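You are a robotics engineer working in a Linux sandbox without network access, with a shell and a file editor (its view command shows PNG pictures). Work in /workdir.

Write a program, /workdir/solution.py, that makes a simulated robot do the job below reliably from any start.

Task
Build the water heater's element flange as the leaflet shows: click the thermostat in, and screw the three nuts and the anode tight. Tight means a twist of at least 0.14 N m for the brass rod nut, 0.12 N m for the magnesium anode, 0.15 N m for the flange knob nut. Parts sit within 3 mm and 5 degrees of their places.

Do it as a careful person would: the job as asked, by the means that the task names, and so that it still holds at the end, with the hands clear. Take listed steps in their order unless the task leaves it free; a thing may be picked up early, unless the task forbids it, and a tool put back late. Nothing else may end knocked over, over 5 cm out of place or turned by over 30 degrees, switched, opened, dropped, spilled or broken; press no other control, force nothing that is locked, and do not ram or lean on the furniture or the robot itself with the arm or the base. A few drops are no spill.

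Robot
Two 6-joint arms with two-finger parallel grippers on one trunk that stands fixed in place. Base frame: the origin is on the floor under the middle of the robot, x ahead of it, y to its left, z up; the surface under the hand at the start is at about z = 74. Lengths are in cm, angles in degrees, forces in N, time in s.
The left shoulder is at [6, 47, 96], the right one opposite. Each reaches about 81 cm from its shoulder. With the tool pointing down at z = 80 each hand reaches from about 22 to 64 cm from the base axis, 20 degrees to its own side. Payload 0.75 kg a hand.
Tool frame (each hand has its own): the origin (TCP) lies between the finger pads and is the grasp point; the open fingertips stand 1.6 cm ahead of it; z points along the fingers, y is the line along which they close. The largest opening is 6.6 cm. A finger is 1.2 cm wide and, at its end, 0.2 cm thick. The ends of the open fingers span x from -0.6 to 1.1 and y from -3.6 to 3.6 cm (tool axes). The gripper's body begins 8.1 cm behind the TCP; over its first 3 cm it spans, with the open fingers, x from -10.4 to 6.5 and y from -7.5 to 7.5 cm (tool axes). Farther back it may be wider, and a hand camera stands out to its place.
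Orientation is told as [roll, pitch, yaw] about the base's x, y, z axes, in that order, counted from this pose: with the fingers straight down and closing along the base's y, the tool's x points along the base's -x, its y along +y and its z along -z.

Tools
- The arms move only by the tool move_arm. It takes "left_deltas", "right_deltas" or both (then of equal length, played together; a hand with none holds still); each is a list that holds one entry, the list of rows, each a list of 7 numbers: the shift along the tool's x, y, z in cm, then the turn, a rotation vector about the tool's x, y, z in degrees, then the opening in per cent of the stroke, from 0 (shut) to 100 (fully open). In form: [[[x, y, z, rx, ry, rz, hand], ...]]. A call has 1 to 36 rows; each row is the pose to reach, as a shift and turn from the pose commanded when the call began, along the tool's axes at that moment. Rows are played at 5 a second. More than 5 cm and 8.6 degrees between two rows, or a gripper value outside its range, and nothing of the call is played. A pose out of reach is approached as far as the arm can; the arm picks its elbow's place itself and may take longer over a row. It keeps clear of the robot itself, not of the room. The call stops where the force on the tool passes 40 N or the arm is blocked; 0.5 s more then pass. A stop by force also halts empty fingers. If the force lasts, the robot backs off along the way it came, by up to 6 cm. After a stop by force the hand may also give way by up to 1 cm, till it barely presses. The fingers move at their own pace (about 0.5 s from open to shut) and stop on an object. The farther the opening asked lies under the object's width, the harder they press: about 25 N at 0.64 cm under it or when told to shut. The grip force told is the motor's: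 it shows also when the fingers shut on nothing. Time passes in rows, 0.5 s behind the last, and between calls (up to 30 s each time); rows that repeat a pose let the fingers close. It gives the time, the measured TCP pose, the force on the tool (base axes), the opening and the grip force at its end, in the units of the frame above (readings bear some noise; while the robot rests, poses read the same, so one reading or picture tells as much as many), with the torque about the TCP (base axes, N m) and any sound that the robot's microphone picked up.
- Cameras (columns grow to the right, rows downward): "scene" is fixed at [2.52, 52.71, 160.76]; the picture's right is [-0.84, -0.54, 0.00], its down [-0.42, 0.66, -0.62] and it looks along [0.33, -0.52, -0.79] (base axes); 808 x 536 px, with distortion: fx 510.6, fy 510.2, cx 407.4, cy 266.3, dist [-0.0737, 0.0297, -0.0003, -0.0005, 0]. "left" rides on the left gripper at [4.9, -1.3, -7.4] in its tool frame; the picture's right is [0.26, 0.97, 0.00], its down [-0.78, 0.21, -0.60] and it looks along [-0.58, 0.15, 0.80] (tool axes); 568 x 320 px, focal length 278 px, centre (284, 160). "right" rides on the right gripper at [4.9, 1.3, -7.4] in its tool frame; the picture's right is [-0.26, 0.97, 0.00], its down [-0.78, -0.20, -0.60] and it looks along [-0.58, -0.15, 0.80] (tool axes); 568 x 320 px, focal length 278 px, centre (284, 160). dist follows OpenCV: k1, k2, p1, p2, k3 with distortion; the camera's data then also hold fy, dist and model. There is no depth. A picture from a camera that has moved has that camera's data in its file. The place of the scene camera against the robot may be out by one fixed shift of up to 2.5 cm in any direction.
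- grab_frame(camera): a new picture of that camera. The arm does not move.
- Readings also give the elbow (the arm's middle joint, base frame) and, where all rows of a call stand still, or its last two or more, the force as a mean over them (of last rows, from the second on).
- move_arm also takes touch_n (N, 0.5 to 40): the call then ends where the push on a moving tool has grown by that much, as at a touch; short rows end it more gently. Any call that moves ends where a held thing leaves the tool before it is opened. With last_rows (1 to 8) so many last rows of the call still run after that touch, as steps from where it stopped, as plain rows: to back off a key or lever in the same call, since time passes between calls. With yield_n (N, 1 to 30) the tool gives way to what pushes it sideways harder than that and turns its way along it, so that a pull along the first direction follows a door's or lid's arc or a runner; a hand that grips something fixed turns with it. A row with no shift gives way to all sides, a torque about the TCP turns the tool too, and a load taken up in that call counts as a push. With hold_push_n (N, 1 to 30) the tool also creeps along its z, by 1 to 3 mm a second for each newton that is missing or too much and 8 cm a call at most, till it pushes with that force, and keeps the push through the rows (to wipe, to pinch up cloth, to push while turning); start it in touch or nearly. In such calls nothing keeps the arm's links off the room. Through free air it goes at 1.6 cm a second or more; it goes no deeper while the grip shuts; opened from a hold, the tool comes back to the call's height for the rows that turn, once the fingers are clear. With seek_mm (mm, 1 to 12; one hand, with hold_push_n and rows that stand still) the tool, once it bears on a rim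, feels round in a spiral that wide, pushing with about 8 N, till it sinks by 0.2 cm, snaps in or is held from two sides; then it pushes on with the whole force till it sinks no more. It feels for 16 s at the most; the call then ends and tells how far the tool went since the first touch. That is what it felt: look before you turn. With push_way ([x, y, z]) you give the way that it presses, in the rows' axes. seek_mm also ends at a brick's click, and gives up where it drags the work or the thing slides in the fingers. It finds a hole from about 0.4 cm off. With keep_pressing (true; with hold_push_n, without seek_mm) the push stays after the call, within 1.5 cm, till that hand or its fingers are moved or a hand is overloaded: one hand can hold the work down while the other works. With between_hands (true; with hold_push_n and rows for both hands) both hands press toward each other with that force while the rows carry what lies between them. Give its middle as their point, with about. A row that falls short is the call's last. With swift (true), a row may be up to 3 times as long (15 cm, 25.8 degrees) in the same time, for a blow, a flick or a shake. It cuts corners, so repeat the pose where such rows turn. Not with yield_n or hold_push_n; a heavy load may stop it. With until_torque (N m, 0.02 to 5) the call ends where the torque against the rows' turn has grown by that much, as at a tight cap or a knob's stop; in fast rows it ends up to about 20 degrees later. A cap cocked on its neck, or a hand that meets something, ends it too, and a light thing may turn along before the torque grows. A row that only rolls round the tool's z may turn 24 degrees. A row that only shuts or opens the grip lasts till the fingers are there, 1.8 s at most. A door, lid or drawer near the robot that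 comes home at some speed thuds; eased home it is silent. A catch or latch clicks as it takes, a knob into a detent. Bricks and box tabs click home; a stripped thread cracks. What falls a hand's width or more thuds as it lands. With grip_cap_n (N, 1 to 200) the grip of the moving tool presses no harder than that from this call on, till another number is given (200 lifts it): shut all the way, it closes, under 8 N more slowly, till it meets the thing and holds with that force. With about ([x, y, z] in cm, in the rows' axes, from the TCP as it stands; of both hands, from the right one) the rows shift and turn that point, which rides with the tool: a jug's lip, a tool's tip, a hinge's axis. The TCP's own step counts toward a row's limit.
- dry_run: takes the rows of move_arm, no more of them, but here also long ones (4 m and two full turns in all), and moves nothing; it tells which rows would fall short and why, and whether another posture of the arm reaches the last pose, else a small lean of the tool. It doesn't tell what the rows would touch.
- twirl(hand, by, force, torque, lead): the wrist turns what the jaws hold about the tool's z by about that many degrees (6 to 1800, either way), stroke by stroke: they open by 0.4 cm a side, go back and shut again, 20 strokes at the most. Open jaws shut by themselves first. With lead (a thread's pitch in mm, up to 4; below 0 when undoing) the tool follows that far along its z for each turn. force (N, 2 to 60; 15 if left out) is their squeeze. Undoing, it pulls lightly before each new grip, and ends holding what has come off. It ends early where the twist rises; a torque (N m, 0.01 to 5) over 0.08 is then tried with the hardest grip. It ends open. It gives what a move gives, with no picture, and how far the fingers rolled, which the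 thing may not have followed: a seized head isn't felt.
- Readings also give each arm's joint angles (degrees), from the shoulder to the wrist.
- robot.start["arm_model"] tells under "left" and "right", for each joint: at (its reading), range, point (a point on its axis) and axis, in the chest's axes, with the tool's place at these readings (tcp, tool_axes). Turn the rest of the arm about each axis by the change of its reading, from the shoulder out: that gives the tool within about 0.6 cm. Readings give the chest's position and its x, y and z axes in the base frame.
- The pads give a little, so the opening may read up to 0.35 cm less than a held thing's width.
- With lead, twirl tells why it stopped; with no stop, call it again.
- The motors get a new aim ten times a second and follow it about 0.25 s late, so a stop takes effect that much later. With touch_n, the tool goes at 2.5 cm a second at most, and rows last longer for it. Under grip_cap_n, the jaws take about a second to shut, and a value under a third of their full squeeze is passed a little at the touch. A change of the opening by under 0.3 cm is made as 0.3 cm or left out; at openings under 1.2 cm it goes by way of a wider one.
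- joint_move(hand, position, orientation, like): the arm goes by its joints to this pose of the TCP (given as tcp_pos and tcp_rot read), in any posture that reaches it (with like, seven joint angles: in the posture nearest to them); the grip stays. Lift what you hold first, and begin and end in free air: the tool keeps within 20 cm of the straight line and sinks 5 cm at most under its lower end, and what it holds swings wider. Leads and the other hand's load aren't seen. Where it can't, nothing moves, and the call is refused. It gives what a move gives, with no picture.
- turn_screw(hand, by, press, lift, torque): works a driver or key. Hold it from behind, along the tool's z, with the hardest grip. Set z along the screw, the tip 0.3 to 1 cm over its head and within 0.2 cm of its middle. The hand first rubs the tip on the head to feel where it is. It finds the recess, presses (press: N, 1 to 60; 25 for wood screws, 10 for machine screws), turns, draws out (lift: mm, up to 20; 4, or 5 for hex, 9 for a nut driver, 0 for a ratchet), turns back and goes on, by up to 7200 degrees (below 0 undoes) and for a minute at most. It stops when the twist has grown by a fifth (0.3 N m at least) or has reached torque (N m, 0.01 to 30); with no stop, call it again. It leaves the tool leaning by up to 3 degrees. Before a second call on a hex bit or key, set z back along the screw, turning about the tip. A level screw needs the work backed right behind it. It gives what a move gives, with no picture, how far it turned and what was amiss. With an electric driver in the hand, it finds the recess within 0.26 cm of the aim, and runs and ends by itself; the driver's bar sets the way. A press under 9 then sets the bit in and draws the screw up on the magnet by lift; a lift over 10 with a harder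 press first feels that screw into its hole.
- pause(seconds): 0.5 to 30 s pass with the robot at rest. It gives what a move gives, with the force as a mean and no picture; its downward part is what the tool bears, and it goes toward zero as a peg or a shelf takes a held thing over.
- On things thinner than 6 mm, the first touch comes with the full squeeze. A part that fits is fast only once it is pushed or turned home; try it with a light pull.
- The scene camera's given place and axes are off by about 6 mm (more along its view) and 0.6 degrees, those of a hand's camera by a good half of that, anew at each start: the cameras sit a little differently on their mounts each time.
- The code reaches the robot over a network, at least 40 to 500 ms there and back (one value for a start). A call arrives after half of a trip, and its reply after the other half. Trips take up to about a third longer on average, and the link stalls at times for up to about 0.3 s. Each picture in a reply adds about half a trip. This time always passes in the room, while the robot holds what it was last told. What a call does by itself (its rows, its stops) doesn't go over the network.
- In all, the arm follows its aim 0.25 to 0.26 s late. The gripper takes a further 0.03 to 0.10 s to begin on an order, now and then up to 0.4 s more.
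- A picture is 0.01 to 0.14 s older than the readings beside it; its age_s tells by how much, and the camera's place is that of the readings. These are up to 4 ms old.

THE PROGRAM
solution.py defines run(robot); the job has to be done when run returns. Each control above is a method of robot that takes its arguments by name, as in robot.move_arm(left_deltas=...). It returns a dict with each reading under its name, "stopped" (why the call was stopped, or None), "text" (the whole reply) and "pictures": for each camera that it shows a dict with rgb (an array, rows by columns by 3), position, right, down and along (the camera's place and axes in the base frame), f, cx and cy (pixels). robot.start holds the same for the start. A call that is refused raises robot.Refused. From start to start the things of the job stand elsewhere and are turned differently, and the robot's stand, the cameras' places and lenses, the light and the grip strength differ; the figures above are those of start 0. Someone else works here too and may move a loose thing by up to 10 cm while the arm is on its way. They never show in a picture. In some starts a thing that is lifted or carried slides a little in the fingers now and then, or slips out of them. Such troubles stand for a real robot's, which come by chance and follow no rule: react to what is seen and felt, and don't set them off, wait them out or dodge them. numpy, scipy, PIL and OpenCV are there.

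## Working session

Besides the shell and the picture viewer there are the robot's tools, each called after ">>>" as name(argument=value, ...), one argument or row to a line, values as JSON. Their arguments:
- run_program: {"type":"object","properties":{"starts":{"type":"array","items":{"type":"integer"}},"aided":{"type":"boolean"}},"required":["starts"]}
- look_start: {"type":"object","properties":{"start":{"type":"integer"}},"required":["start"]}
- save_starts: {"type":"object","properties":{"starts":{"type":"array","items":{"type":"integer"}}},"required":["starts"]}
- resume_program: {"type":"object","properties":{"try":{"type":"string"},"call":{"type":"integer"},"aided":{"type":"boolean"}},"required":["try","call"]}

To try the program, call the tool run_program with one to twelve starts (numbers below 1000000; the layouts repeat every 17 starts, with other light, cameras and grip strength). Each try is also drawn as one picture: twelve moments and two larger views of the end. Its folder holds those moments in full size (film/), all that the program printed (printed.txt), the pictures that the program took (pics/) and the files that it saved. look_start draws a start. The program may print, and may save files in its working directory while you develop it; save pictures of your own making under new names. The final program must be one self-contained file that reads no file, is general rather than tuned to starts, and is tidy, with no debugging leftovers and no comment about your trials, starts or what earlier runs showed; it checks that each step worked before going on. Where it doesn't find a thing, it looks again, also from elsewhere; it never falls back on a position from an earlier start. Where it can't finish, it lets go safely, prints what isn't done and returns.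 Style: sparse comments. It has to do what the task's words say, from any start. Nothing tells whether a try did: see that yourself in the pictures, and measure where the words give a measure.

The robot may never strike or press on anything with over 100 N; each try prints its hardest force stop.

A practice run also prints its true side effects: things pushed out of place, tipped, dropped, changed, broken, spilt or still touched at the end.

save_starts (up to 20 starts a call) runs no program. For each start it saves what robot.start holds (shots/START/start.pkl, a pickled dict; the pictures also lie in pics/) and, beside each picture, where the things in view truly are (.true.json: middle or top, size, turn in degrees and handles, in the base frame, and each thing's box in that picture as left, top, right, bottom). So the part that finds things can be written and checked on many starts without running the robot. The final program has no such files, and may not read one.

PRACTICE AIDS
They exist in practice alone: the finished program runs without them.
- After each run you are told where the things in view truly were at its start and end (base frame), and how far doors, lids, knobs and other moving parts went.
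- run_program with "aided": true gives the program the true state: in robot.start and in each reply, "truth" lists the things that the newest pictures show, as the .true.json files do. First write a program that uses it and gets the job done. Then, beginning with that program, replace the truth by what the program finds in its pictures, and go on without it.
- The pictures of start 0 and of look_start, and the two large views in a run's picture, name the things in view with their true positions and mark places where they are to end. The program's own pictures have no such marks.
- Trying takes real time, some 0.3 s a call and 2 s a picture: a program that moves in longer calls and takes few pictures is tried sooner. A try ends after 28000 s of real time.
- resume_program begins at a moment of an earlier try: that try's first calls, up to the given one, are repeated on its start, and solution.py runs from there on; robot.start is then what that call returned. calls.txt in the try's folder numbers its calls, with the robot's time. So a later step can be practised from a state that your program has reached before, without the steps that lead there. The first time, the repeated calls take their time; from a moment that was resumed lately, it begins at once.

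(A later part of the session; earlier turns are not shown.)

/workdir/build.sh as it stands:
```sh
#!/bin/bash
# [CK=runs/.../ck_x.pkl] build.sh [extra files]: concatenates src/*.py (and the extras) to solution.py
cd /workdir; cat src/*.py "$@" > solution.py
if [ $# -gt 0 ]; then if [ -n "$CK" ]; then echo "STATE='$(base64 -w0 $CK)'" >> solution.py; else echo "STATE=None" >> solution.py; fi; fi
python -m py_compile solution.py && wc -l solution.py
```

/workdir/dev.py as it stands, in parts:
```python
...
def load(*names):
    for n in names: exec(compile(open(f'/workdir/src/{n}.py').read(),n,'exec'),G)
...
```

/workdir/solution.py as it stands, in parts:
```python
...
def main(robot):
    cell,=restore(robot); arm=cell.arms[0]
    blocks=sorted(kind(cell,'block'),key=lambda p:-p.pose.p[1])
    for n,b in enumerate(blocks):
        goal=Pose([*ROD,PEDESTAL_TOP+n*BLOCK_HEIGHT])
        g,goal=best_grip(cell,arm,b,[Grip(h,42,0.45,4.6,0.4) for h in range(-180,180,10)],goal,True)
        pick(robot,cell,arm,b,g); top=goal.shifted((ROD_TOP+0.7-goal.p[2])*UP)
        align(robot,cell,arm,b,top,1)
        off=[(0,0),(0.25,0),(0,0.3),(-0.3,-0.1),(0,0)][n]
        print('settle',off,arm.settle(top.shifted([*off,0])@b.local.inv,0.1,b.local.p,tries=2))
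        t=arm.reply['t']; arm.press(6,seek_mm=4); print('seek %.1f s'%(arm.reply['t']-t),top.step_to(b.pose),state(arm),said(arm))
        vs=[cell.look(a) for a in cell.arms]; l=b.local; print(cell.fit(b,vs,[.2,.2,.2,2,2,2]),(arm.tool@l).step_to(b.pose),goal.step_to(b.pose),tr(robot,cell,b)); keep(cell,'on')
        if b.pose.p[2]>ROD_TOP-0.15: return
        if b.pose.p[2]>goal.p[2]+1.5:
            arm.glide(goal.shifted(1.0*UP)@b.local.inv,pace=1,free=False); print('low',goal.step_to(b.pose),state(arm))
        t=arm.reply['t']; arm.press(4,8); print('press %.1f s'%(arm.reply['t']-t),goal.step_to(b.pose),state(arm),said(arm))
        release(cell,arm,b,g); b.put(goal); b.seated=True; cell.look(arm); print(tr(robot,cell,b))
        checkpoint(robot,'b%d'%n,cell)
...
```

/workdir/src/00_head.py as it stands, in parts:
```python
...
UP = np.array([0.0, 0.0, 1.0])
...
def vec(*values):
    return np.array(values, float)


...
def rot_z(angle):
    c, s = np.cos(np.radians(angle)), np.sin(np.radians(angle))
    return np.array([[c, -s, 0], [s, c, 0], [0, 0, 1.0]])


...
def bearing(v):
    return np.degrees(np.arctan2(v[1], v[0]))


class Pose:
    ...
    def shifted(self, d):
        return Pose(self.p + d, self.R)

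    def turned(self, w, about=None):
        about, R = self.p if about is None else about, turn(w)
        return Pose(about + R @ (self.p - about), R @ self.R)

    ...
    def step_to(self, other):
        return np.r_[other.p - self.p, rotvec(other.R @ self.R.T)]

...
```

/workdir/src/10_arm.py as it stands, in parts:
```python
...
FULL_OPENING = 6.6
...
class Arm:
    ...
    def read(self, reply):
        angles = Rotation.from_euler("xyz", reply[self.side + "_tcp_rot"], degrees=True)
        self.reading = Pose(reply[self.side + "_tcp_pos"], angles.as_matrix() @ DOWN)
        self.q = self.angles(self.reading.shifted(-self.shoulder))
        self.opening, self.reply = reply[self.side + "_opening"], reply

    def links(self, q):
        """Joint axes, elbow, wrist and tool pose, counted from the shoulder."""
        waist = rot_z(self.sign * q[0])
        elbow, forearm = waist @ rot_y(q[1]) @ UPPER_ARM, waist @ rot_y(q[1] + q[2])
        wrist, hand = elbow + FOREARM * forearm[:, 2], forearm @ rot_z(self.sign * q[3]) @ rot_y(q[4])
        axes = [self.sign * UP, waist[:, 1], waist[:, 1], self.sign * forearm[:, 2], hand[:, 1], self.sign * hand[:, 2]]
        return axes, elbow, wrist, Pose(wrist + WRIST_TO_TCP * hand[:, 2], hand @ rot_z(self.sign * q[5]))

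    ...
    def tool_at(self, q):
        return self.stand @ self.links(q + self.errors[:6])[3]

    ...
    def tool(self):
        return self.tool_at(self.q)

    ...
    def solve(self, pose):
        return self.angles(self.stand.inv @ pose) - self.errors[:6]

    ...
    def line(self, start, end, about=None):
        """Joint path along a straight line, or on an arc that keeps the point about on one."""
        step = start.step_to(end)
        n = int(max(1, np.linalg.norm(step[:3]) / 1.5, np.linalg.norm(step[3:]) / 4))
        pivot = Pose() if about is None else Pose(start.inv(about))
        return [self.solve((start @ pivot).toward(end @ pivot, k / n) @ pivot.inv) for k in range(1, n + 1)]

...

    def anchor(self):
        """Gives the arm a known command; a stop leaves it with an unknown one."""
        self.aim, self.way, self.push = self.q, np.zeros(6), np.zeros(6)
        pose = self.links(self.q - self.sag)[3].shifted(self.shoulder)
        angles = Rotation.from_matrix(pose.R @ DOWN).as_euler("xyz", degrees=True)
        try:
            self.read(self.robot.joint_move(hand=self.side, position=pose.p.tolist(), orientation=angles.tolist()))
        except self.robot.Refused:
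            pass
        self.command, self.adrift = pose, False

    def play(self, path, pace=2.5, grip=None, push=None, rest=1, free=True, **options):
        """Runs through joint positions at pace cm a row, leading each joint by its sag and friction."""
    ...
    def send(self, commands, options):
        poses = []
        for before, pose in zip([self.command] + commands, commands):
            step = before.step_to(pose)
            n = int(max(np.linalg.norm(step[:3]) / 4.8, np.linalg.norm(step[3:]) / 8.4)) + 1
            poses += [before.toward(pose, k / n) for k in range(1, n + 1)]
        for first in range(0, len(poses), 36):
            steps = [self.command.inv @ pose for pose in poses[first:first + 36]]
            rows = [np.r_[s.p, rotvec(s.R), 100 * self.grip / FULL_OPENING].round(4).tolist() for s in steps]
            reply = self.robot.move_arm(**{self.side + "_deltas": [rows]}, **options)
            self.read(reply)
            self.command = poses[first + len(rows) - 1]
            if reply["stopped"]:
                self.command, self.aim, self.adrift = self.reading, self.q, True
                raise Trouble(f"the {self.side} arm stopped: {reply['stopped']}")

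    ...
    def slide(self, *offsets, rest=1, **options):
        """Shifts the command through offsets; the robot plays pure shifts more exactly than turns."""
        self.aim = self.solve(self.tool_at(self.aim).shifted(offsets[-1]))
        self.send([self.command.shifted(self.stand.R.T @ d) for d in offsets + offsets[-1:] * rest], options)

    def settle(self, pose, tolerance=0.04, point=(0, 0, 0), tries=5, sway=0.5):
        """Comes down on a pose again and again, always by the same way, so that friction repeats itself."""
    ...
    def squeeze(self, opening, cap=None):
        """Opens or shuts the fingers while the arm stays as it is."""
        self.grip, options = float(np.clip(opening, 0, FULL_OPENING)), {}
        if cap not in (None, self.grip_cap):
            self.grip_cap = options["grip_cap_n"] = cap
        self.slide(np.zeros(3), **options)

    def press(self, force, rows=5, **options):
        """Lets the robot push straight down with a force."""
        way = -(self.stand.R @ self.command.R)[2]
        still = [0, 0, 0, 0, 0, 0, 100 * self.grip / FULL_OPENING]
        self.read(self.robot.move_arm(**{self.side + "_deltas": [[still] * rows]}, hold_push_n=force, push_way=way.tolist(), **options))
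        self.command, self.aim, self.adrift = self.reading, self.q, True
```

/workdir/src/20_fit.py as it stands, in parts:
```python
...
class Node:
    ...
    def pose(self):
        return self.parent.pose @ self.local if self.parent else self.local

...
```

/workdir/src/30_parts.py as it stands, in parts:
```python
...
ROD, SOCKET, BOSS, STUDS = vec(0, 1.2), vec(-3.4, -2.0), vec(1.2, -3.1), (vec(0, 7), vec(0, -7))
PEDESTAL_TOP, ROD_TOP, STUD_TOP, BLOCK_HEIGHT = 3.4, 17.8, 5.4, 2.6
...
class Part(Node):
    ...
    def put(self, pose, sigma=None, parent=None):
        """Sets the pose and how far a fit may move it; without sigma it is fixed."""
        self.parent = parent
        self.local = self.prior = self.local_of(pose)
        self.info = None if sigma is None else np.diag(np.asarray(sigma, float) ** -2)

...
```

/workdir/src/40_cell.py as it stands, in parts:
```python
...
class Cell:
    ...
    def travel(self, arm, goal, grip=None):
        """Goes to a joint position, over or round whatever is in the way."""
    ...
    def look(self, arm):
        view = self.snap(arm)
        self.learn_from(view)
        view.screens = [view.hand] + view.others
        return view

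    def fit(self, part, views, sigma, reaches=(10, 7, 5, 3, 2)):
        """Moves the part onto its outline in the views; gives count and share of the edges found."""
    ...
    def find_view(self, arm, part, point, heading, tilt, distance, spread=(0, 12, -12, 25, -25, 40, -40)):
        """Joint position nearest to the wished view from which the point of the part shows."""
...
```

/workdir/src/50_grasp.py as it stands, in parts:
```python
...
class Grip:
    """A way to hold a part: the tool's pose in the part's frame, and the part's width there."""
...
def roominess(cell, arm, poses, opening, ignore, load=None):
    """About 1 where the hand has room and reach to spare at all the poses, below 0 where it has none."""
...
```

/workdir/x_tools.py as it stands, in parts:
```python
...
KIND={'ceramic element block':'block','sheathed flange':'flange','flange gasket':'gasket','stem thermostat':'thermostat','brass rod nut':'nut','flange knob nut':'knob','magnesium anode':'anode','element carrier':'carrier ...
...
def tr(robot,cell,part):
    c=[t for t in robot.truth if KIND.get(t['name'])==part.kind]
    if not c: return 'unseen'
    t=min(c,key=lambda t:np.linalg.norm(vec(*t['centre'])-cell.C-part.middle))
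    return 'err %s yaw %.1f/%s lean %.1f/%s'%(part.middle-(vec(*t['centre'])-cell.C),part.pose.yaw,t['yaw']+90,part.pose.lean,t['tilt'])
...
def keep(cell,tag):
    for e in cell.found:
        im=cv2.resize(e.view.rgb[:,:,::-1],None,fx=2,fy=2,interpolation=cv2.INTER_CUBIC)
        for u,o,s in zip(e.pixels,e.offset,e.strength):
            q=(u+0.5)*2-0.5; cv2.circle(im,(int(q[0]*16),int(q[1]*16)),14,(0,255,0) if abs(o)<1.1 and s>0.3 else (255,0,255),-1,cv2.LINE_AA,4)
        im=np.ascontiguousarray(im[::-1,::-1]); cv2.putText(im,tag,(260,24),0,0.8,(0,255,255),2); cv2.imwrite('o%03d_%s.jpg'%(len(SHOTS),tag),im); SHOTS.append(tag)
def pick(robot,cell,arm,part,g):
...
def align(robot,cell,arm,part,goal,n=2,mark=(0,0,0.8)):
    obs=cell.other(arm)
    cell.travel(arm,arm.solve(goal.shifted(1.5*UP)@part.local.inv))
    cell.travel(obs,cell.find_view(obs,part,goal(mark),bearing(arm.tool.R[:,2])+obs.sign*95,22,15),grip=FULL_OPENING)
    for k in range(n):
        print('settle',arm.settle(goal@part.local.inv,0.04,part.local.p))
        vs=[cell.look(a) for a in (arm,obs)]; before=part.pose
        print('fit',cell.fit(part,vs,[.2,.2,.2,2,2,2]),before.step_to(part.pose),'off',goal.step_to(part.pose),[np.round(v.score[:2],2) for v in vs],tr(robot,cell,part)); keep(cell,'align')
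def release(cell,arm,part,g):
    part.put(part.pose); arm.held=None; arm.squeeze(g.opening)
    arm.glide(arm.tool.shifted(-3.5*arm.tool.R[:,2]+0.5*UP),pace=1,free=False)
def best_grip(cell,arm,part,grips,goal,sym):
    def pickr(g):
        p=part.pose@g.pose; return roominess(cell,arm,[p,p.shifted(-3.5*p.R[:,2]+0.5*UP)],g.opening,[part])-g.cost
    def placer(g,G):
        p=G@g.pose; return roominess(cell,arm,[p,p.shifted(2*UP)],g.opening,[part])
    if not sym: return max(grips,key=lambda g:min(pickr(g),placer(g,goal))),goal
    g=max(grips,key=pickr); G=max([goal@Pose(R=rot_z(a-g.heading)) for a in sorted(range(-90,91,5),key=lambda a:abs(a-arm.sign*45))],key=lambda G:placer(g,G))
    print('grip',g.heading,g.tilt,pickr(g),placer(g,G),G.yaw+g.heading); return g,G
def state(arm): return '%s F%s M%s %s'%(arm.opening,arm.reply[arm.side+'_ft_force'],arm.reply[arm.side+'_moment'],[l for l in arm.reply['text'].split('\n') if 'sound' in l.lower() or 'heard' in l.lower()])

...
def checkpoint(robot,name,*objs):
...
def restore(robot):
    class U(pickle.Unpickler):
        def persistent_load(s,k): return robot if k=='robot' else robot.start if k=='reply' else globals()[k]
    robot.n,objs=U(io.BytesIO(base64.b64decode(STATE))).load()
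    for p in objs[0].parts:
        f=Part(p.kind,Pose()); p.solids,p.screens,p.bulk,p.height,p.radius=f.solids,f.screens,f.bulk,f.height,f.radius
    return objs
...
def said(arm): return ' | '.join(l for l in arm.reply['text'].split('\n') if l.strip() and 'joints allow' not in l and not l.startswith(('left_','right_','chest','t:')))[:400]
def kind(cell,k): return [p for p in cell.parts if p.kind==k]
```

View /workdir/tmp/a.png

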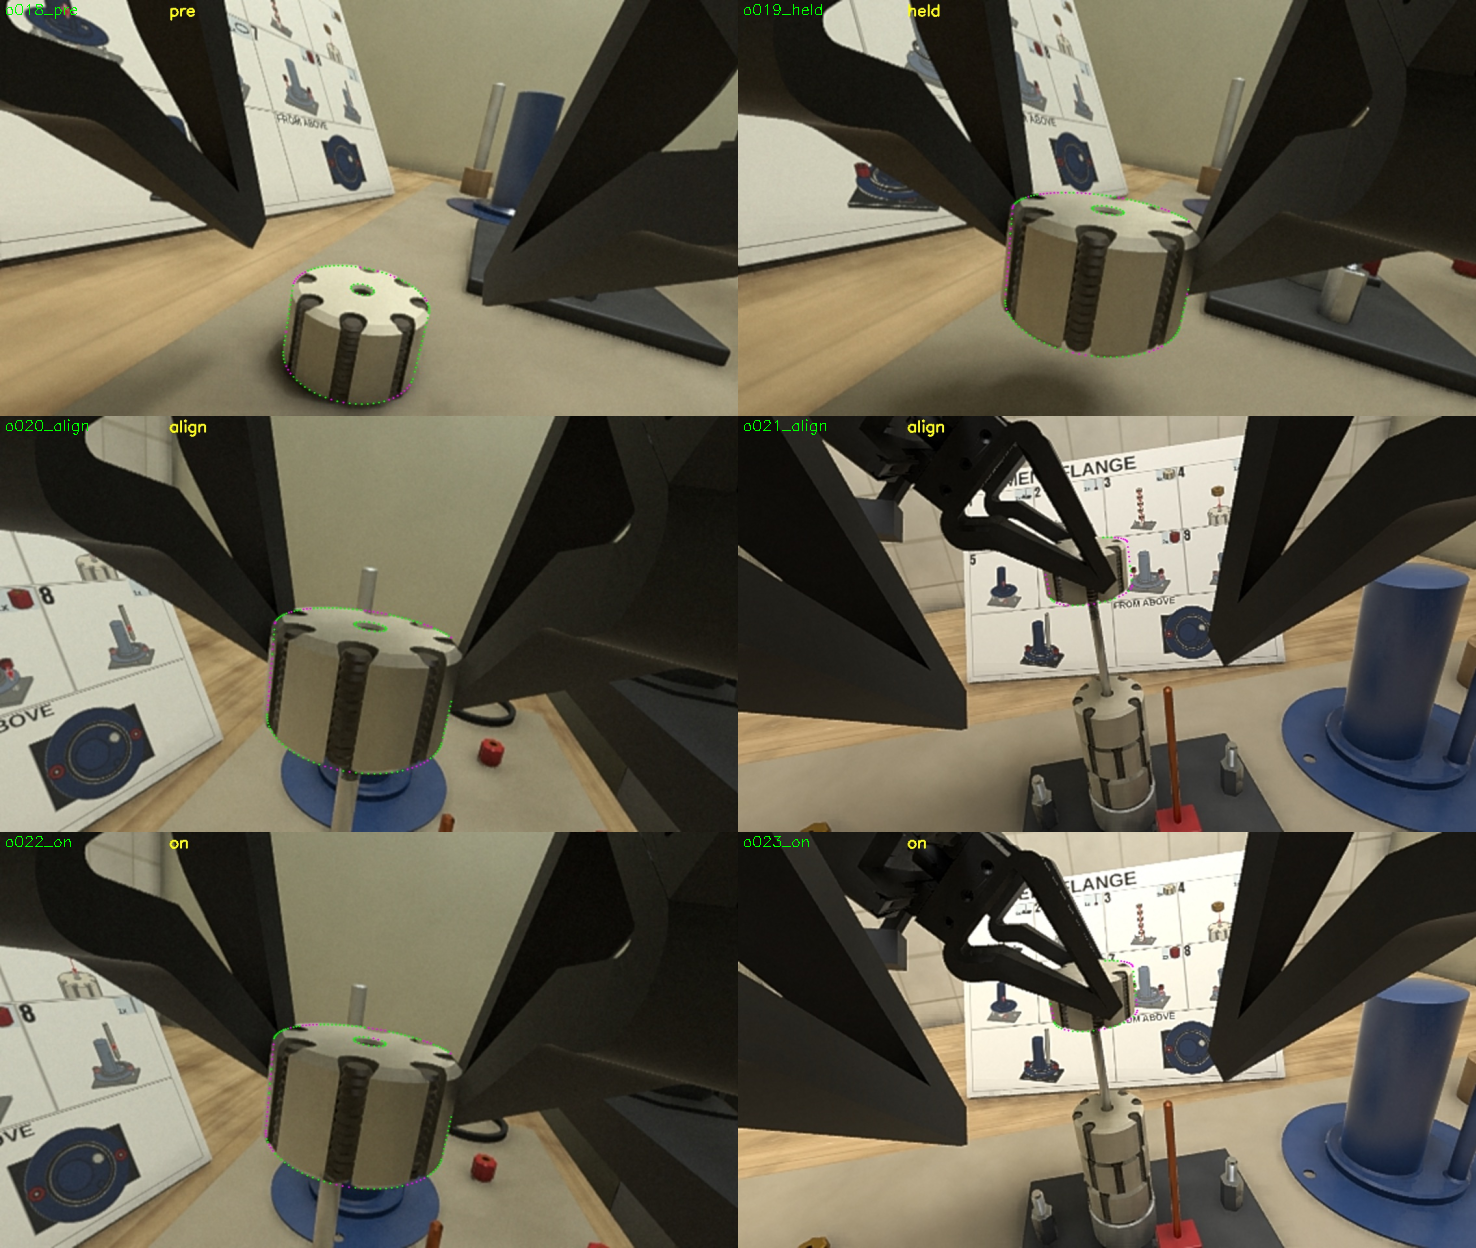

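```bash
cd /workdir; python - <<'E'
s=open('x_tools.py').read()
s+='''
def truth_of(robot,cell,part):
    c=[t for t in robot.truth if KIND.get(t['name'])==part.kind]
    if not c: return 'unseen'
    t=min(c,key=lambda t:np.linalg.norm(vec(*t['centre'])-cell.C-part.middle))
    return 'T %s yaw %s tilt %s'%(vec(*t['centre'])-cell.C-[0,0,part.height/2],t['yaw'],t['tilt'])
def stroke_range(cell,arm,part,goal,g):
    ok=[a for a in range(-150,151,5) if roominess(cell,arm,[goal@Pose(R=rot_z(a-g.heading-goal.yaw))@g.pose],g.opening,[part])>0.2]
    return ok
'''
open('x_tools.py','w').write(s)
E
cat > x_blk.py <<'E'
def main(robot):
    cell,=restore(robot); arm=cell.arms[0]
    blocks=sorted([b for b in kind(cell,'block') if not b.seated],key=lambda p:-p.pose.p[1])
    for b in kind(cell,'block'):
        if b.seated: b.put(b.pose.shifted(0.2*UP))
    for n,b in enumerate(blocks,3):
        goal=Pose([*ROD,3.6+n*BLOCK_HEIGHT])
        g,goal=best_grip(cell,arm,b,[Grip(h,t,0.45,4.6,0.4,cost=abs(t-42)/50) for h in range(-180,180,10) for t in (42,30,20)],goal,True)
        pick(robot,cell,arm,b,g); top=goal.shifted((ROD_TOP+0.7-goal.p[2])*UP)
        for k in range(3):
            align(robot,cell,arm,b,top,1)
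            print('settle',arm.settle(top@b.local.inv,0.1,b.local.p,tries=2))
            t=arm.reply['t']; arm.press(6,seek_mm=4); print('seek %.1f s'%(arm.reply['t']-t),top.step_to(b.pose),state(arm),said(arm))
            if b.pose.p[2]<ROD_TOP-0.4: break
            arm.slide(1.5*UP)
        if b.pose.p[2]>goal.p[2]+0.5:
            t=arm.reply['t']; arm.press(4,8); print('press %.1f s'%(arm.reply['t']-t),goal.step_to(b.pose),state(arm),said(arm))
        release(cell,arm,b,g); b.put(goal); b.seated=True; cell.look(arm); print(tr(robot,cell,b))
    checkpoint(robot,'b4',cell)
    nut=kind(cell,'nut')[0]; goal=Pose([*ROD,16.6])
    g,_=best_grip(cell,arm,nut,[Grip(h,40,0.3,2.5,0.5) for h in range(-180,180,10)],goal,True)
    ok=stroke_range(cell,arm,nut,goal,g); print(ok)
    pick(robot,cell,arm,nut,g)
    top=Pose([*ROD,ROD_TOP+0.6],rot_z(-10-g.heading))
    align(robot,cell,arm,nut,top,1)
    print('settle',arm.settle(top@nut.local.inv,0.1,nut.local.p,tries=2))
    checkpoint(robot,'nut',cell,g)
    t=arm.reply['t']; arm.press(6,seek_mm=3); print('seek %.1f s'%(arm.reply['t']-t),top.step_to(nut.pose),state(arm),said(arm))
    vs=[cell.look(a) for a in cell.arms]; print(cell.fit(nut,vs,[.2,.2,.2,2,2,2]),nut.pose.p,truth_of(robot,cell,nut)); keep(cell,'on')
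    checkpoint(robot,'nut_on',cell,g)
E
CK=runs/017_start0/ck_b2.pkl ./build.sh x_tools.py x_blk.py
```

```text
1080 solution.py
```

>>> resume_program(
  try="017_start0",
  call=150,
  aided=true,
)

```text
start 0: the program ran to its end; ended at 523 s after 82 calls; force stops 0; side effects: flange rod nut is still touched; picture: runs/018_start0/film.png
truly, at the start (base frame, cm): ceramic element block middle [56.4, 29.4, 76.2], turned 129.0 degrees; ceramic element block middle [23.7, 3.9, 76.2], turned -37.0 degrees; ceramic element block middle [28.7, 36.1, 76.2], turned -136.0 degrees; ceramic element block middle [53.0, 20.3, 76.2], turned 147.0 degrees; ceramic element block middle [46.0, 40.2, 76.2], turned 49.0 degrees; sheathed flange middle [45.5, -19.0, 82.7], turned -90.0 degrees; flange gasket middle [32.8, -39.6, 75.5], turned -108.0 degrees; stem thermostat middle [34.5, 36.5, 81.1], turned -90.0 degrees; brass rod nut middle [45.9, 28.6, 75.6], turned 14.0 degrees; flange knob nut middle [24.8, -14.8, 76.1], turned 125.0 degrees; flange knob nut middle [32.5, -25.7, 76.1], turned -97.0 degrees; magnesium anode middle [50.5, -33.5, 84.2], turned -90.0 degrees; element carrier middle [43.5, 2.5, 83.8], turned -90.0 degrees; heater flange work board middle [40.5, 2.5, 76.7], turned -90.0 degrees
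truly, at the end (base frame, cm): ceramic element block middle [43.5, 3.7, 85.0], turned 5.0 degrees; ceramic element block middle [43.5, 3.7, 82.4], turned -90.0 degrees; ceramic element block middle [43.4, 3.8, 87.6], turned 141.0 degrees; ceramic element block middle [43.4, 3.8, 79.8], turned 15.0 degrees; sheathed flange middle [45.5, -19.0, 82.7], turned -90.0 degrees; flange gasket middle [32.8, -39.6, 75.5], turned -108.0 degrees; stem thermostat middle [40.0, 0.6, 82.2], turned -91.0 degrees; brass rod nut middle [43.5, 3.7, 92.9], turned 80.0 degrees; flange knob nut middle [24.8, -14.8, 76.1], turned 125.0 degrees; flange knob nut middle [32.5, -25.7, 76.1], turned -97.0 degrees; magnesium anode middle [50.5, -33.5, 84.2], turned -90.0 degrees; element carrier middle [43.5, 2.6, 83.8], turned -90.0 degrees; heater flange work board middle [40.5, 2.5, 76.7], turned -90.0 degrees; element flange leaflet middle [74.3, 0.0, 87.3], turned -101.0 degrees
rdest at 41 N | stopped in row 5 (left hand): it sank and bears again, or is held from two sides; the commanded pose is now the measured one
err [ 0. -0.  0.] yaw -130.0/230.0 lean 0.0/0
grip -150 30 -0.9574124064415741 1.0 -90.0
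pre (np.float32(83.81878), np.float32(0.75512415)) err [-0.03 -0.15 -0.14] yaw 53.0/53.0 lean 0.5/0
arrive [ 0.52  0.15  3.88 -2.37 -1.22 -0.24] settle [ 0.4  -0.06  3.52]
shut 0.0 18.2 [ 0.44 -0.16  3.51 -2.85 -1.69  0.13]
held (np.float32(20.368605), np.float32(0.20166935)) [-0.05  0.07  0.09 -1.65  0.27 -0.06] err [-18.9   -0.47   1.54] yaw 52.1/230.0 lean 4.5/0 0.0
settle [0.03 0.07 0.16]
fit (np.float32(62.194836), np.float32(0.31097418)) [-0.19  0.25 -0.    0.62  1.68 -0.06] off [-0.2   0.12  0.19 -2.66 -0.74 -1.19] [array([0., 0.]), array([32.  ,  0.82])] err [-0.21  0.19  7.29] yaw 58.8/230.0 lean 2.8/0
settle [0.01 0.16 0.28]
seek 10.4 s [ 0.65  0.23 -5.64 -4.21 -3.96 -0.06] 0.0 F[0.1, 0.6, -0.4] M[0.05, -0.03, -0.03] [] the left tool went since the first touch: [0.3, 0.08, -0.52] | stops so far: 1, the hardest at 41 N | stopped in row 5 (left hand): it sank and bears again, or is held from two sides; the commanded pose is now the measured one
err [ 0.1 -0.1  2.6] yaw 60.0/231.0 lean 0.0/0
CHECKPOINT b4 call 205
grip -180 40 1.0 0.957540424978531 -90.0
[-135, -130, -125, -120, -115, -110, -105, -100, -95, -90, -85]
pre (np.float32(26.048296), np.float32(0.7235638)) err [ 0.    0.1  -0.02] yaw 104.0/104.0 lean 0.1/0
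arrive [ 1.04 -0.89  1.14 -0.1  -2.96 -0.79] settle [-0.04  0.27 -0.15]
shut 2.4 24.9 [-0.03  0.27 -0.16  0.08 -1.82 -0.37]
held (np.float32(43.21267), np.float32(0.6262706)) [ 0.01 -0.05 -0.1   0.05  0.28 -0.  ] err [ 0.   -0.09 -0.05] yaw 103.7/103.0 lean 0.4/1 2.4
settle [ 0.02 -0.   -0.06]
fit (np.float32(44.899704), np.float32(0.53452027)) [-0.11  0.01  0.02  0.33 -0.14 -0.  ] off [-0.08  0.   -0.01  0.4   0.2  -0.15] [array([15.83,  0.83]), array([90.79,  0.93])] err [ 0.12 -0.   -0.11] yaw 169.8/170.0 lean 0.4/1
settle [ 0.07 -0.14  0.45]
CHECKPOINT nut call 229
seek 9.1 s [ 0.06  0.05 -1.27  0.1  -0.33  0.44] 2.4 F[-2.0, 1.0, 4.8] M[-0.1, 0.1, -0.07] [] the left tool went since the first touch: [-0.06, 0.14, -0.49] | stops so far: 1, the hardest at 41 N | stopped in row 5 (left hand): it sank and bears again, or is held from two sides; the commanded pose is now the measured one
(np.float32(46.0838), np.float32(0.5619976)) [ 0.07  1.23 17.18] T [ 0.   1.2 17.3] yaw 80.0 tilt 0
CHECKPOINT nut_on call 232
```

```bash
cd /workdir; cat > x_nut.py <<'E'
def arc(arm,axis,angle,dz=0):
    start=arm.tool_at(arm.aim); n=int(abs(angle)/4)+1
    return [arm.solve(start.turned(UP*angle*k/n,axis).shifted(UP*dz*k/n)) for k in range(1,n+1)]
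def main(robot):
    cell,g=restore(robot); arm,obs=cell.arms; nut=kind(cell,'nut')[0]
    cell.travel(obs,cell.find_view(obs,nut,vec(*ROD,17),90,40,20),grip=FULL_OPENING)
    def show(tag):
        robot.grab_frame(camera='right'); print(tag,'tool',bearing(arm.tool.R[:,2]).round(1),nut.pose.p,state(arm),truth_of(robot,cell,nut))
    axis=vec(*ROD,17)
    arm.slide(0.6*UP); show('pull')
    arm.slide(-0.6*UP); show('back')
    hold=arm.tool
    arm.play(arc(arm,axis,-70),free=False); show('turn')
    for k in range(8):
        arm.squeeze(4.0); nut.put(nut.pose); arm.held=None; show('open')
        z=[t for t in robot.truth if 'brass' in t['name']][0]['centre'][2]-74.9-0.7
        pose=Pose([*ROD,z],rot_z(10-g.heading))@g.pose
        arm.play(arm.line(arm.tool_at(arm.aim),pose,axis),free=False); print('  ready',pose.step_to(arm.tool))
        arm.squeeze(0); arm.held=nut; nut.put(Pose([*ROD,z]),None,arm); print('  shut',pose.step_to(arm.tool),state(arm))
        arm.play(arc(arm,axis,-100),free=False); show('turn')
E
CK=runs/018_start0/ck_nut_on.pkl ./build.sh x_tools.py x_nut.py
```

```text
1070 solution.py
```

>>> resume_program(
  try="018_start0",
  call=232,
  aided=true,
)

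```text
start 0: the program ran to its end; ended at 683 s after 55 calls; force stops 0; side effects: none; picture: runs/019_start0/film.png
truly, at the start (base frame, cm): ceramic element block middle [56.4, 29.4, 76.2], turned 129.0 degrees; ceramic element block middle [23.7, 3.9, 76.2], turned -37.0 degrees; ceramic element block middle [28.7, 36.1, 76.2], turned -136.0 degrees; ceramic element block middle [53.0, 20.3, 76.2], turned 147.0 degrees; ceramic element block middle [46.0, 40.2, 76.2], turned 49.0 degrees; sheathed flange middle [45.5, -19.0, 82.7], turned -90.0 degrees; flange gasket middle [32.8, -39.6, 75.5], turned -108.0 degrees; stem thermostat middle [34.5, 36.5, 81.1], turned -90.0 degrees; brass rod nut middle [45.9, 28.6, 75.6], turned 14.0 degrees; flange knob nut middle [24.8, -14.8, 76.1], turned 125.0 degrees; flange knob nut middle [32.5, -25.7, 76.1], turned -97.0 degrees; magnesium anode middle [50.5, -33.5, 84.2], turned -90.0 degrees; element carrier middle [43.5, 2.5, 83.8], turned -90.0 degrees; heater flange work board middle [40.5, 2.5, 76.7], turned -90.0 degrees
truly, at the end (base frame, cm): ceramic element block middle [43.5, 3.7, 85.0], turned 5.0 degrees; ceramic element block middle [23.7, 3.9, 76.2], turned -37.0 degrees; ceramic element block middle [43.5, 3.7, 82.4], turned -90.0 degrees; ceramic element block middle [43.4, 3.7, 87.6], turned 141.0 degrees; ceramic element block middle [43.4, 3.8, 79.8], turned 15.0 degrees; sheathed flange middle [45.5, -19.0, 82.7], turned -90.0 degrees; flange gasket middle [32.8, -39.6, 75.5], turned -108.0 degrees; stem thermostat middle [40.0, 0.6, 82.2], turned -91.0 degrees; brass rod nut middle [43.5, 3.7, 92.8], turned 9.0 degrees; flange knob nut middle [24.8, -14.8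, 76.1], turned 125.0 degrees; flange knob nut middle [32.5, -25.7, 76.1], turned -97.0 degrees; magnesium anode middle [50.5, -33.5, 84.2], turned -90.0 degrees; element carrier middle [43.5, 2.5, 83.8], turned -90.0 degrees; heater flange work board middle [40.5, 2.5, 76.7], turned -90.0 degrees; element flange leaflet middle [74.3, 0.0, 87.3], turned -101.0 degrees
tilt 0
  ready [-0.22 -0.55  1.49 -1.59 -0.62 -0.74]
  shut [-0.24 -0.58  1.49 -1.79 -0.66 -0.54] 0.0 F[-1.2, 4.0, -0.5] M[0.02, 0.04, 0.0] []
turn tool -89.0 [ 0.9   0.53 17.51] 0.0 F[-5.8, 3.4, -1.3] M[0.01, -0.16, 0.12] [] T [ 0.   1.2 17.2] yaw 9.0 tilt 0
open tool -89.4 [ 0.91  0.4  17.58] 4.0 F[-5.1, 3.5, -0.9] M[-0.11, -0.11, 0.08] [] T [ 0.   1.2 17.2] yaw 9.0 tilt 0
  ready [-0.25 -0.53  1.57 -1.81 -0.56 -0.54]
  shut [-0.27 -0.55  1.57 -2.15 -0.63 -0.26] 0.0 F[-0.8, 3.2, 0.1] M[0.05, 0.04, 0.06] []
turn tool -88.7 [ 1.06  0.34 17.48] 0.0 F[-4.0, 2.6, -0.6] M[0.02, -0.08, 0.05] [] T [ 0.   1.2 17.2] yaw 9.0 tilt 0
open tool -89.2 [ 1.01  0.31 17.48] 4.0 F[-6.1, 4.6, -0.8] M[-0.06, -0.08, 0.11] [] T [ 0.   1.2 17.2] yaw 9.0 tilt 0
  ready [-0.4  -0.54  1.45 -1.73 -0.54 -0.56]
  shut [-0.38 -0.59  1.47 -1.94 -0.58 -0.46] 0.0 F[-2.2, 4.7, -0.1] M[0.05, 0.01, 0.03] []
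turn tool -88.9 [ 0.92  0.22 17.52] 0.0 F[-4.4, 2.4, -1.1] M[-0.03, -0.12, 0.07] [] T [ 0.   1.2 17.2] yaw 9.0 tilt 0
open tool -89.4 [ 0.92  0.08 17.61] 4.0 F[-5.9, 4.2, -1.3] M[-0.09, -0.05, 0.09] [] T [ 0.   1.2 17.2] yaw 9.0 tilt 0
  ready [-0.43 -0.61  1.41 -1.84 -0.66 -0.48]
  shut [-0.42 -0.65  1.47 -1.87 -0.57 -0.5 ] 0.0 F[-2.8, 7.3, -1.8] M[-0.05, -0.06, -0.06] []
turn tool -89.0 [ 1.06  0.2  17.55] 0.0 F[-5.4, 4.3, -0.1] M[-0.09, -0.07, 0.07] [] T [ 0.   1.2 17.2] yaw 9.0 tilt 0
open tool -89.3 [ 1.06  0.13 17.58] 4.0 F[-5.5, 3.0, 0.0] M[-0.1, -0.04, 0.08] [] T [ 0.   1.2 17.2] yaw 9.0 tilt 0
  ready [-0.25 -0.73  1.53 -1.85 -0.67 -0.52]
  shut [-0.24 -0.77  1.58 -1.86 -0.56 -0.34] 0.0 F[-3.0, 7.3, -0.2] M[-0.11, -0.06, -0.1] []
turn tool -88.7 [ 1.08  0.34 17.37] 0.0 F[-5.6, 4.0, -1.0] M[-0.01, -0.09, 0.07] [] T [ 0.   1.2 17.2] yaw 9.0 tilt 0
open tool -89.0 [ 1.06  0.26 17.38] 4.0 F[-5.9, 3.9, -0.5] M[-0.09, -0.07, 0.09] [] T [ 0.   1.2 17.2] yaw 9.0 tilt 0
  ready [-0.36 -0.57  1.43 -1.65 -0.63 -0.69]
  shut [-0.36 -0.58  1.43 -1.78 -0.65 -0.52] 0.0 F[-0.7, 3.1, 0.1] M[0.01, 0.02, 0.03] []
turn tool -88.7 [ 0.98  0.29 17.49] 0.0 F[-4.5, 3.4, -0.6] M[0.01, -0.14, 0.06] [] T [ 0.   1.2 17.2] yaw 9.0 tilt 0
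open tool -89.1 [ 0.97  0.2  17.52] 4.0 F[-4.9, 4.4, -0.1] M[-0.09, -0.08, 0.06] [] T [ 0.   1.2 17.2] yaw 9.0 tilt 0
  ready [-0.37 -0.69  1.43 -1.83 -0.76 -0.59]
  shut [-0.37 -0.75  1.47 -1.78 -0.65 -0.64] 0.0 F[-3.2, 8.1, -0.9] M[-0.11, -0.08, -0.09] []
turn tool -88.8 [ 1.04  0.16 17.46] 0.0 F[-5.3, 3.3, -0.6] M[-0.01, -0.13, 0.09] [] T [ 0.   1.2 17.2] yaw 9.0 tilt 0
```

```bash
cd /workdir; cat runs/019_start0/printed.txt | cut -c1-200
```

```text
pull tool -7.8 [ 0.03  1.26 17.15] 2.4 F[1.9, -1.2, -2.3] M[-0.19, -0.1, -0.09] [] T [ 0.   1.2 17.3] yaw 80.0 tilt 0
back tool -7.8 [ 0.03  1.24 17.14] 2.4 F[0.9, -2.5, 1.4] M[0.1, 0.14, 0.1] [] T [ 0.   1.2 17.3] yaw 80.0 tilt 0
turn tool -78.8 [ 0.01  1.35 17.16] 2.4 F[-7.0, 5.8, -9.6] M[0.06, -0.12, 0.1] [] T [ 0.   1.2 17.3] yaw 9.0 tilt 0
open tool -77.9 [ 0.44  0.95 17.91] 4.0 F[-1.4, 1.3, -0.9] M[0.07, 0.1, -0.09] [] T [ 0.   1.2 17.2] yaw 9.0 tilt 0
  ready [-0.37 -0.67  1.44 -1.95 -0.59 -0.66]
  shut [-0.37 -0.7   1.49 -1.96 -0.48 -0.48] 0.0 F[-3.2, 6.6, -1.1] M[-0.09, -0.09, -0.1] []
turn tool -89.3 [ 1.02  0.25 17.5 ] 0.0 F[-6.0, 3.6, -0.3] M[-0.02, -0.14, 0.08] [] T [ 0.   1.2 17.2] yaw 9.0 tilt 0
open tool -89.1 [ 1.09  0.23 17.52] 4.0 F[-1.2, 2.0, 1.5] M[0.06, 0.14, -0.06] [] T [ 0.   1.2 17.2] yaw 9.0 tilt 0
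  ready [-0.22 -0.55  1.49 -1.59 -0.62 -0.74]
  shut [-0.24 -0.58  1.49 -1.79 -0.66 -0.54] 0.0 F[-1.2, 4.0, -0.5] M[0.02, 0.04, 0.0] []
turn tool -89.0 [ 0.9   0.53 17.51] 0.0 F[-5.8, 3.4, -1.3] M[0.01, -0.16, 0.12] [] T [ 0.   1.2 17.2] yaw 9.0 tilt 0
open tool -89.4 [ 0.91  0.4  17.58] 4.0 F[-5.1, 3.5, -0.9] M[-0.11, -0.11, 0.08] [] T [ 0.   1.2 17.2] yaw 9.0 tilt 0
  ready [-0.25 -0.53  1.57 -1.81 -0.56 -0.54]
  shut [-0.27 -0.55  1.57 -2.15 -0.63 -0.26] 0.0 F[-0.8, 3.2, 0.1] M[0.05, 0.04, 0.06] []
turn tool -88.7 [ 1.06  0.34 17.48] 0.0 F[-4.0, 2.6, -0.6] M[0.02, -0.08, 0.05] [] T [ 0.   1.2 17.2] yaw 9.0 tilt 0
open tool -89.2 [ 1.01  0.31 17.48] 4.0 F[-6.1, 4.6, -0.8] M[-0.06, -0.08, 0.11] [] T [ 0.   1.2 17.2] yaw 9.0 tilt 0
  ready [-0.4  -0.54  1.45 -1.73 -0.54 -0.56]
  shut [-0.38 -0.59  1.47 -1.94 -0.58 -0.46] 0.0 F[-2.2, 4.7, -0.1] M[0.05, 0.01, 0.03] []
turn tool -88.9 [ 0.92  0.22 17.52] 0.0 F[-4.4, 2.4, -1.1] M[-0.03, -0.12, 0.07] [] T [ 0.   1.2 17.2] yaw 9.0 tilt 0
open tool -89.4 [ 0.92  0.08 17.61] 4.0 F[-5.9, 4.2, -1.3] M[-0.09, -0.05, 0.09] [] T [ 0.   1.2 17.2] yaw 9.0 tilt 0
  ready [-0.43 -0.61  1.41 -1.84 -0.66 -0.48]
  shut [-0.42 -0.65  1.47 -1.87 -0.57 -0.5 ] 0.0 F[-2.8, 7.3, -1.8] M[-0.05, -0.06, -0.06] []
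turn tool -89.0 [ 1.06  0.2  17.55] 0.0 F[-5.4, 4.3, -0.1] M[-0.09, -0.07, 0.07] [] T [ 0.   1.2 17.2] yaw 9.0 tilt 0
open tool -89.3 [ 1.06  0.13 17.58] 4.0 F[-5.5, 3.0, 0.0] M[-0.1, -0.04, 0.08] [] T [ 0.   1.2 17.2] yaw 9.0 tilt 0
  ready [-0.25 -0.73  1.53 -1.85 -0.67 -0.52]
  shut [-0.24 -0.77  1.58 -1.86 -0.56 -0.34] 0.0 F[-3.0, 7.3, -0.2] M[-0.11, -0.06, -0.1] []
turn tool -88.7 [ 1.08  0.34 17.37] 0.0 F[-5.6, 4.0, -1.0] M[-0.01, -0.09, 0.07] [] T [ 0.   1.2 17.2] yaw 9.0 tilt 0
open tool -89.0 [ 1.06  0.26 17.38] 4.0 F[-5.9, 3.9, -0.5] M[-0.09, -0.07, 0.09] [] T [ 0.   1.2 17.2] yaw 9.0 tilt 0
  ready [-0.36 -0.57  1.43 -1.65 -0.63 -0.69]
  shut [-0.36 -0.58  1.43 -1.78 -0.65 -0.52] 0.0 F[-0.7, 3.1, 0.1] M[0.01, 0.02, 0.03] []
turn tool -88.7 [ 0.98  0.29 17.49] 0.0 F[-4.5, 3.4, -0.6] M[0.01, -0.14, 0.06] [] T [ 0.   1.2 17.2] yaw 9.0 tilt 0
open tool -89.1 [ 0.97  0.2  17.52] 4.0 F[-4.9, 4.4, -0.1] M[-0.09, -0.08, 0.06] [] T [ 0.   1.2 17.2] yaw 9.0 tilt 0
  ready [-0.37 -0.69  1.43 -1.83 -0.76 -0.59]
  shut [-0.37 -0.75  1.47 -1.78 -0.65 -0.64] 0.0 F[-3.2, 8.1, -0.9] M[-0.11, -0.08, -0.09] []
turn tool -88.8 [ 1.04  0.16 17.46] 0.0 F[-5.3, 3.3, -0.6] M[-0.01, -0.13, 0.09] [] T [ 0.   1.2 17.2] yaw 9.0 tilt 0
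```

```bash
cd /workdir; python - <<'E'
s=open('src/10_arm.py').read()
s=s.replace("self.command, self.aim, self.adrift = self.reading, self.q, True\n                raise","self.lose_track()\n                raise")
s=s.replace("        self.command, self.aim, self.adrift = self.reading, self.q, True\n","        self.lose_track()\n")
s=s.replace('''    def anchor(self):''','''    def lose_track(self):
        self.aim, self.way, self.push, self.adrift = self.q, np.zeros(6), np.zeros(6), True
        self.command = self.links(self.q - self.sag)[3].shifted(self.shoulder)

    def anchor(self):''')
open('src/10_arm.py','w').write(s)
E
cat > x_nut.py <<'E'
def arc(arm,axis,angle,dz=0):
    start=arm.tool_at(arm.aim); n=int(abs(angle)/4)+1
    return [arm.solve(start.turned(UP*angle*k/n,axis).shifted(UP*dz*k/n)) for k in range(1,n+1)]
def main(robot):
    cell,g=restore(robot); arm,obs=cell.arms; nut=kind(cell,'nut')[0]; arm.lose_track(); print(arm.sag,arm.friction)
    arm.sag,arm.friction=vec(0, 0.6, 0.4, 0, 0.1, 0), vec(0.2, 0.6, 0.6, 0.4, 0.4, 0.4); arm.lose_track()
    cell.travel(obs,cell.find_view(obs,nut,vec(*ROD,17),90,40,20),grip=FULL_OPENING)
    def show(tag):
        robot.grab_frame(camera='right'); print(tag,'tool',bearing(arm.tool.R[:,2]).round(1),nut.pose.p,state(arm),truth_of(robot,cell,nut))
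    axis=vec(*ROD,17)
    arm.play(arc(arm,axis,-70),free=False); show('turn')
    for k in range(9):
        arm.squeeze(4.0); nut.put(nut.pose); arm.held=None
        z=[t for t in robot.truth if 'brass' in t['name']][0]['centre'][2]-74.9-0.7
        pose=Pose([*ROD,z],rot_z(10-g.heading))@g.pose
        arm.play(arm.line(arm.tool_at(arm.aim),pose,axis)); print('  ready',pose.step_to(arm.tool))
        arm.squeeze(0); arm.held=nut; nut.put(Pose([*ROD,z]),None,arm); print('  shut',pose.step_to(arm.tool),state(arm))
        if arm.opening<1: return
        arm.play(arc(arm,axis,-100),free=False); show('turn')
    print(arm.sag,arm.friction)
E
CK=runs/018_start0/ck_nut_on.pkl ./build.sh x_tools.py x_nut.py
```

```text
1074 solution.py
```

>>> resume_program(
  try="018_start0",
  call=232,
  aided=true,
)

```text
start 0: the program ran to its end; ended at 698 s after 49 calls; force stops 0; side effects: flange rod nut is still touched; picture: runs/020_start0/film.png
truly, at the start (base frame, cm): ceramic element block middle [56.4, 29.4, 76.2], turned 129.0 degrees; ceramic element block middle [23.7, 3.9, 76.2], turned -37.0 degrees; ceramic element block middle [28.7, 36.1, 76.2], turned -136.0 degrees; ceramic element block middle [53.0, 20.3, 76.2], turned 147.0 degrees; ceramic element block middle [46.0, 40.2, 76.2], turned 49.0 degrees; sheathed flange middle [45.5, -19.0, 82.7], turned -90.0 degrees; flange gasket middle [32.8, -39.6, 75.5], turned -108.0 degrees; stem thermostat middle [34.5, 36.5, 81.1], turned -90.0 degrees; brass rod nut middle [45.9, 28.6, 75.6], turned 14.0 degrees; flange knob nut middle [24.8, -14.8, 76.1], turned 125.0 degrees; flange knob nut middle [32.5, -25.7, 76.1], turned -97.0 degrees; magnesium anode middle [50.5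, -33.5, 84.2], turned -90.0 degrees; element carrier middle [43.5, 2.5, 83.8], turned -90.0 degrees; heater flange work board middle [40.5, 2.5, 76.7], turned -90.0 degrees
truly, at the end (base frame, cm): ceramic element block middle [43.5, 3.6, 85.0], turned 5.0 degrees; ceramic element block middle [23.7, 3.9, 76.2], turned -37.0 degrees; ceramic element block middle [43.6, 3.6, 82.4], turned -90.0 degrees; ceramic element block middle [43.5, 3.6, 87.6], turned 141.0 degrees; ceramic element block middle [43.5, 3.6, 79.8], turned 15.0 degrees; sheathed flange middle [45.5, -19.0, 82.7], turned -90.0 degrees; flange gasket middle [32.8, -39.6, 75.5], turned -108.0 degrees; stem thermostat middle [40.1, 0.5, 82.2], turned -91.0 degrees; brass rod nut middle [43.5, 3.7, 92.6], turned -161.0 degrees; flange knob nut middle [24.8, -14.8, 76.1], turned 125.0 degrees; flange knob nut middle [32.5, -25.7, 76.1], turned -97.0 degrees; magnesium anode middle [50.5, -33.5, 84.2], turned -90.0 degrees; element carrier middle [43.5, 2.5, 83.8], turned -90.0 degrees; heater flange work board middle [40.5, 2.5, 76.7], turned -90.0 degrees; element flange leaflet middle [74.3, 0.0, 87.3], turned -101.0 degrees
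78.7 [ 0.    1.35 17.14] 2.4 F[-6.7, 5.8, -0.5] M[-0.03, -0.16, 0.08] [] T [ 0.   1.2 17.2] yaw 9.0 tilt 0
  ready [-0.25 -0.08 -0.45 -0.08  0.57  0.2 ]
  shut [-0.17  0.08 -0.46 -0.08  0.68  0.79] 2.37 F[-2.5, 4.1, 3.6] M[0.06, 0.06, 0.06] []
turn tool -90.5 [-0.01  1.39 17.18] 2.37 F[-9.1, 8.4, 0.4] M[-0.01, -0.31, 0.08] [] T [ 0.   1.2 17.2] yaw -97.0 tilt 0
  ready [ 0.03  0.06 -0.17  0.07  0.09  0.25]
  shut [ 0.05  0.09 -0.17  0.01  0.08  0.39] 2.24 F[-4.8, 7.0, 1.8] M[-0.06, 0.03, -0.12] []
turn tool -89.9 [ 0.05  1.42 17.19] 2.24 F[-4.5, 2.3, 0.2] M[-0.08, -0.16, 0.09] [] T [ 0.   1.2 17.2] yaw 160.0 tilt 0
  ready [-0.05 -0.   -0.07 -0.12  0.36  0.3 ]
  shut [-0.04  0.05 -0.07 -0.11  0.37  0.5 ] 2.3 F[-3.4, 3.2, 2.9] M[0.02, 0.05, -0.03] []
turn tool -89.9 [ 0.06  1.36 17.18] 2.24 F[-7.0, 4.3, -0.5] M[0.11, -0.31, 0.1] [] T [ 0.   1.2 17.2] yaw 65.0 tilt 0
  ready [-0.04 -0.02 -0.19 -0.15  0.05  0.07]
  shut [-0.04  0.04 -0.18  0.06  0.19  0.25] 2.37 F[-3.8, 8.3, 0.5] M[-0.18, -0.14, -0.14] []
turn tool -90.2 [ 0.05  1.26 17.2 ] 2.24 F[-5.2, 3.9, 0.3] M[-0.02, -0.29, 0.1] [] T [ 0.   1.2 17.1] yaw -27.0 tilt 0
  ready [ 0.04 -0.    0.07 -0.25  0.43 -0.06]
  shut [ 0.05  0.07  0.04 -0.22  0.44  0.33] 2.37 F[-4.3, 9.0, -0.1] M[-0.03, -0.02, -0.11] []
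turn tool -89.7 [ 0.07  1.39 17.1 ] 2.37 F[-4.0, 3.3, -0.7] M[-0.07, -0.11, 0.07] [] T [ 0.   1.2 17.1] yaw -126.0 tilt 0
  ready [-0.12 -0.14 -0.04 -0.26  0.23 -0.01]
  shut [-0.08  0.03 -0.06 -0.02  0.28  0.38] 2.4 F[-4.4, 8.5, 0.1] M[-0.09, -0.12, -0.07] []
turn tool -89.6 [ 0.07  1.36 17.1 ] 2.37 F[-5.7, 6.2, 1.4] M[0.06, -0.12, 0.09] [] T [ 0.   1.2 17.1] yaw 129.0 tilt 0
  ready [-0.23  0.03 -0.19 -0.18  0.35  0.28]
  shut [-0.2   0.01 -0.19 -0.12  0.47  0.52] 2.27 F[-3.5, 8.9, -0.8] M[-0.14, -0.07, -0.08] []
turn tool -90.1 [ 0.1   1.32 17.06] 2.24 F[-7.1, 6.3, 0.0] M[0.07, -0.25, 0.08] [] T [ 0.   1.2 17.1] yaw 25.0 tilt 0
  ready [ 0.05  0.01 -0.15 -0.23  0.14  0.4 ]
  shut [ 0.07  0.03 -0.14 -0.11  0.37  0.7 ] 2.3 F[-3.8, 7.8, 0.2] M[-0.12, -0.14, -0.12] []
turn tool -90.1 [ 0.12  1.34 17.12] 2.24 F[-4.2, 3.4, -0.3] M[0.07, -0.23, 0.1] [] T [ 0.   1.2 17. ] yaw -71.0 tilt 0
  ready [-0.13 -0.04 -0.11 -0.19  0.35  0.27]
  shut [-0.13  0.02 -0.14 -0.12  0.47  0.53] 2.37 F[-3.9, 8.0, -0.2] M[-0.18, -0.14, -0.16] []
turn tool -89.6 [ 0.1   1.19 17.01] 2.24 F[-5.5, 5.3, 0.0] M[0.06, -0.28, 0.06] [] T [ 0.   1.2 17. ] yaw -161.0 tilt 0
[0.02 0.91 0.38 0.   0.15 0.2 ] [0.19 0.55 0.61 0.4  0.39 0.35]
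```

```bash
cd /workdir; ls runs/015_start0/film runs/015_start0/pics | head -70; python - <<'E'
import json,glob
for f in sorted(glob.glob('/workdir/runs/015_start0/pics/*.true.json')):
    T=json.load(open(f))['things']
    print(f[-22:],[(t['centre'],t['yaw']) for t in T if 'sheathed' in t['name']])
E
```

```text
runs/015_start0/film:
00_0s.png
01_8s.png
02_23s.png
03_35s.png
04_49s.png
05_64s.png
06_83s.png
07_97s.png
08_109s.png
09_122s.png
10_137s.png
11_147s.png

runs/015_start0/pics:
000_left.json
000_left.png
000_right.json
000_right.png
000_scene.json
000_scene.png
001_scene.json
001_scene.png
011_left.json
011_left.png
013_left.json
013_left.png
016_left.json
016_left.png
019_left.json
019_left.png
021_left.json
021_left.png
025_left.json
025_left.png
029_right.json
029_right.png
032_right.json
032_right.png
034_right.json
034_right.png
037_right.json
037_right.png
042_left.json
042_left.png
051_left.json
051_left.png
063_left.json
063_left.png
064_right.json
064_right.png
072_left.json
072_left.png
073_right.json
073_right.png
```

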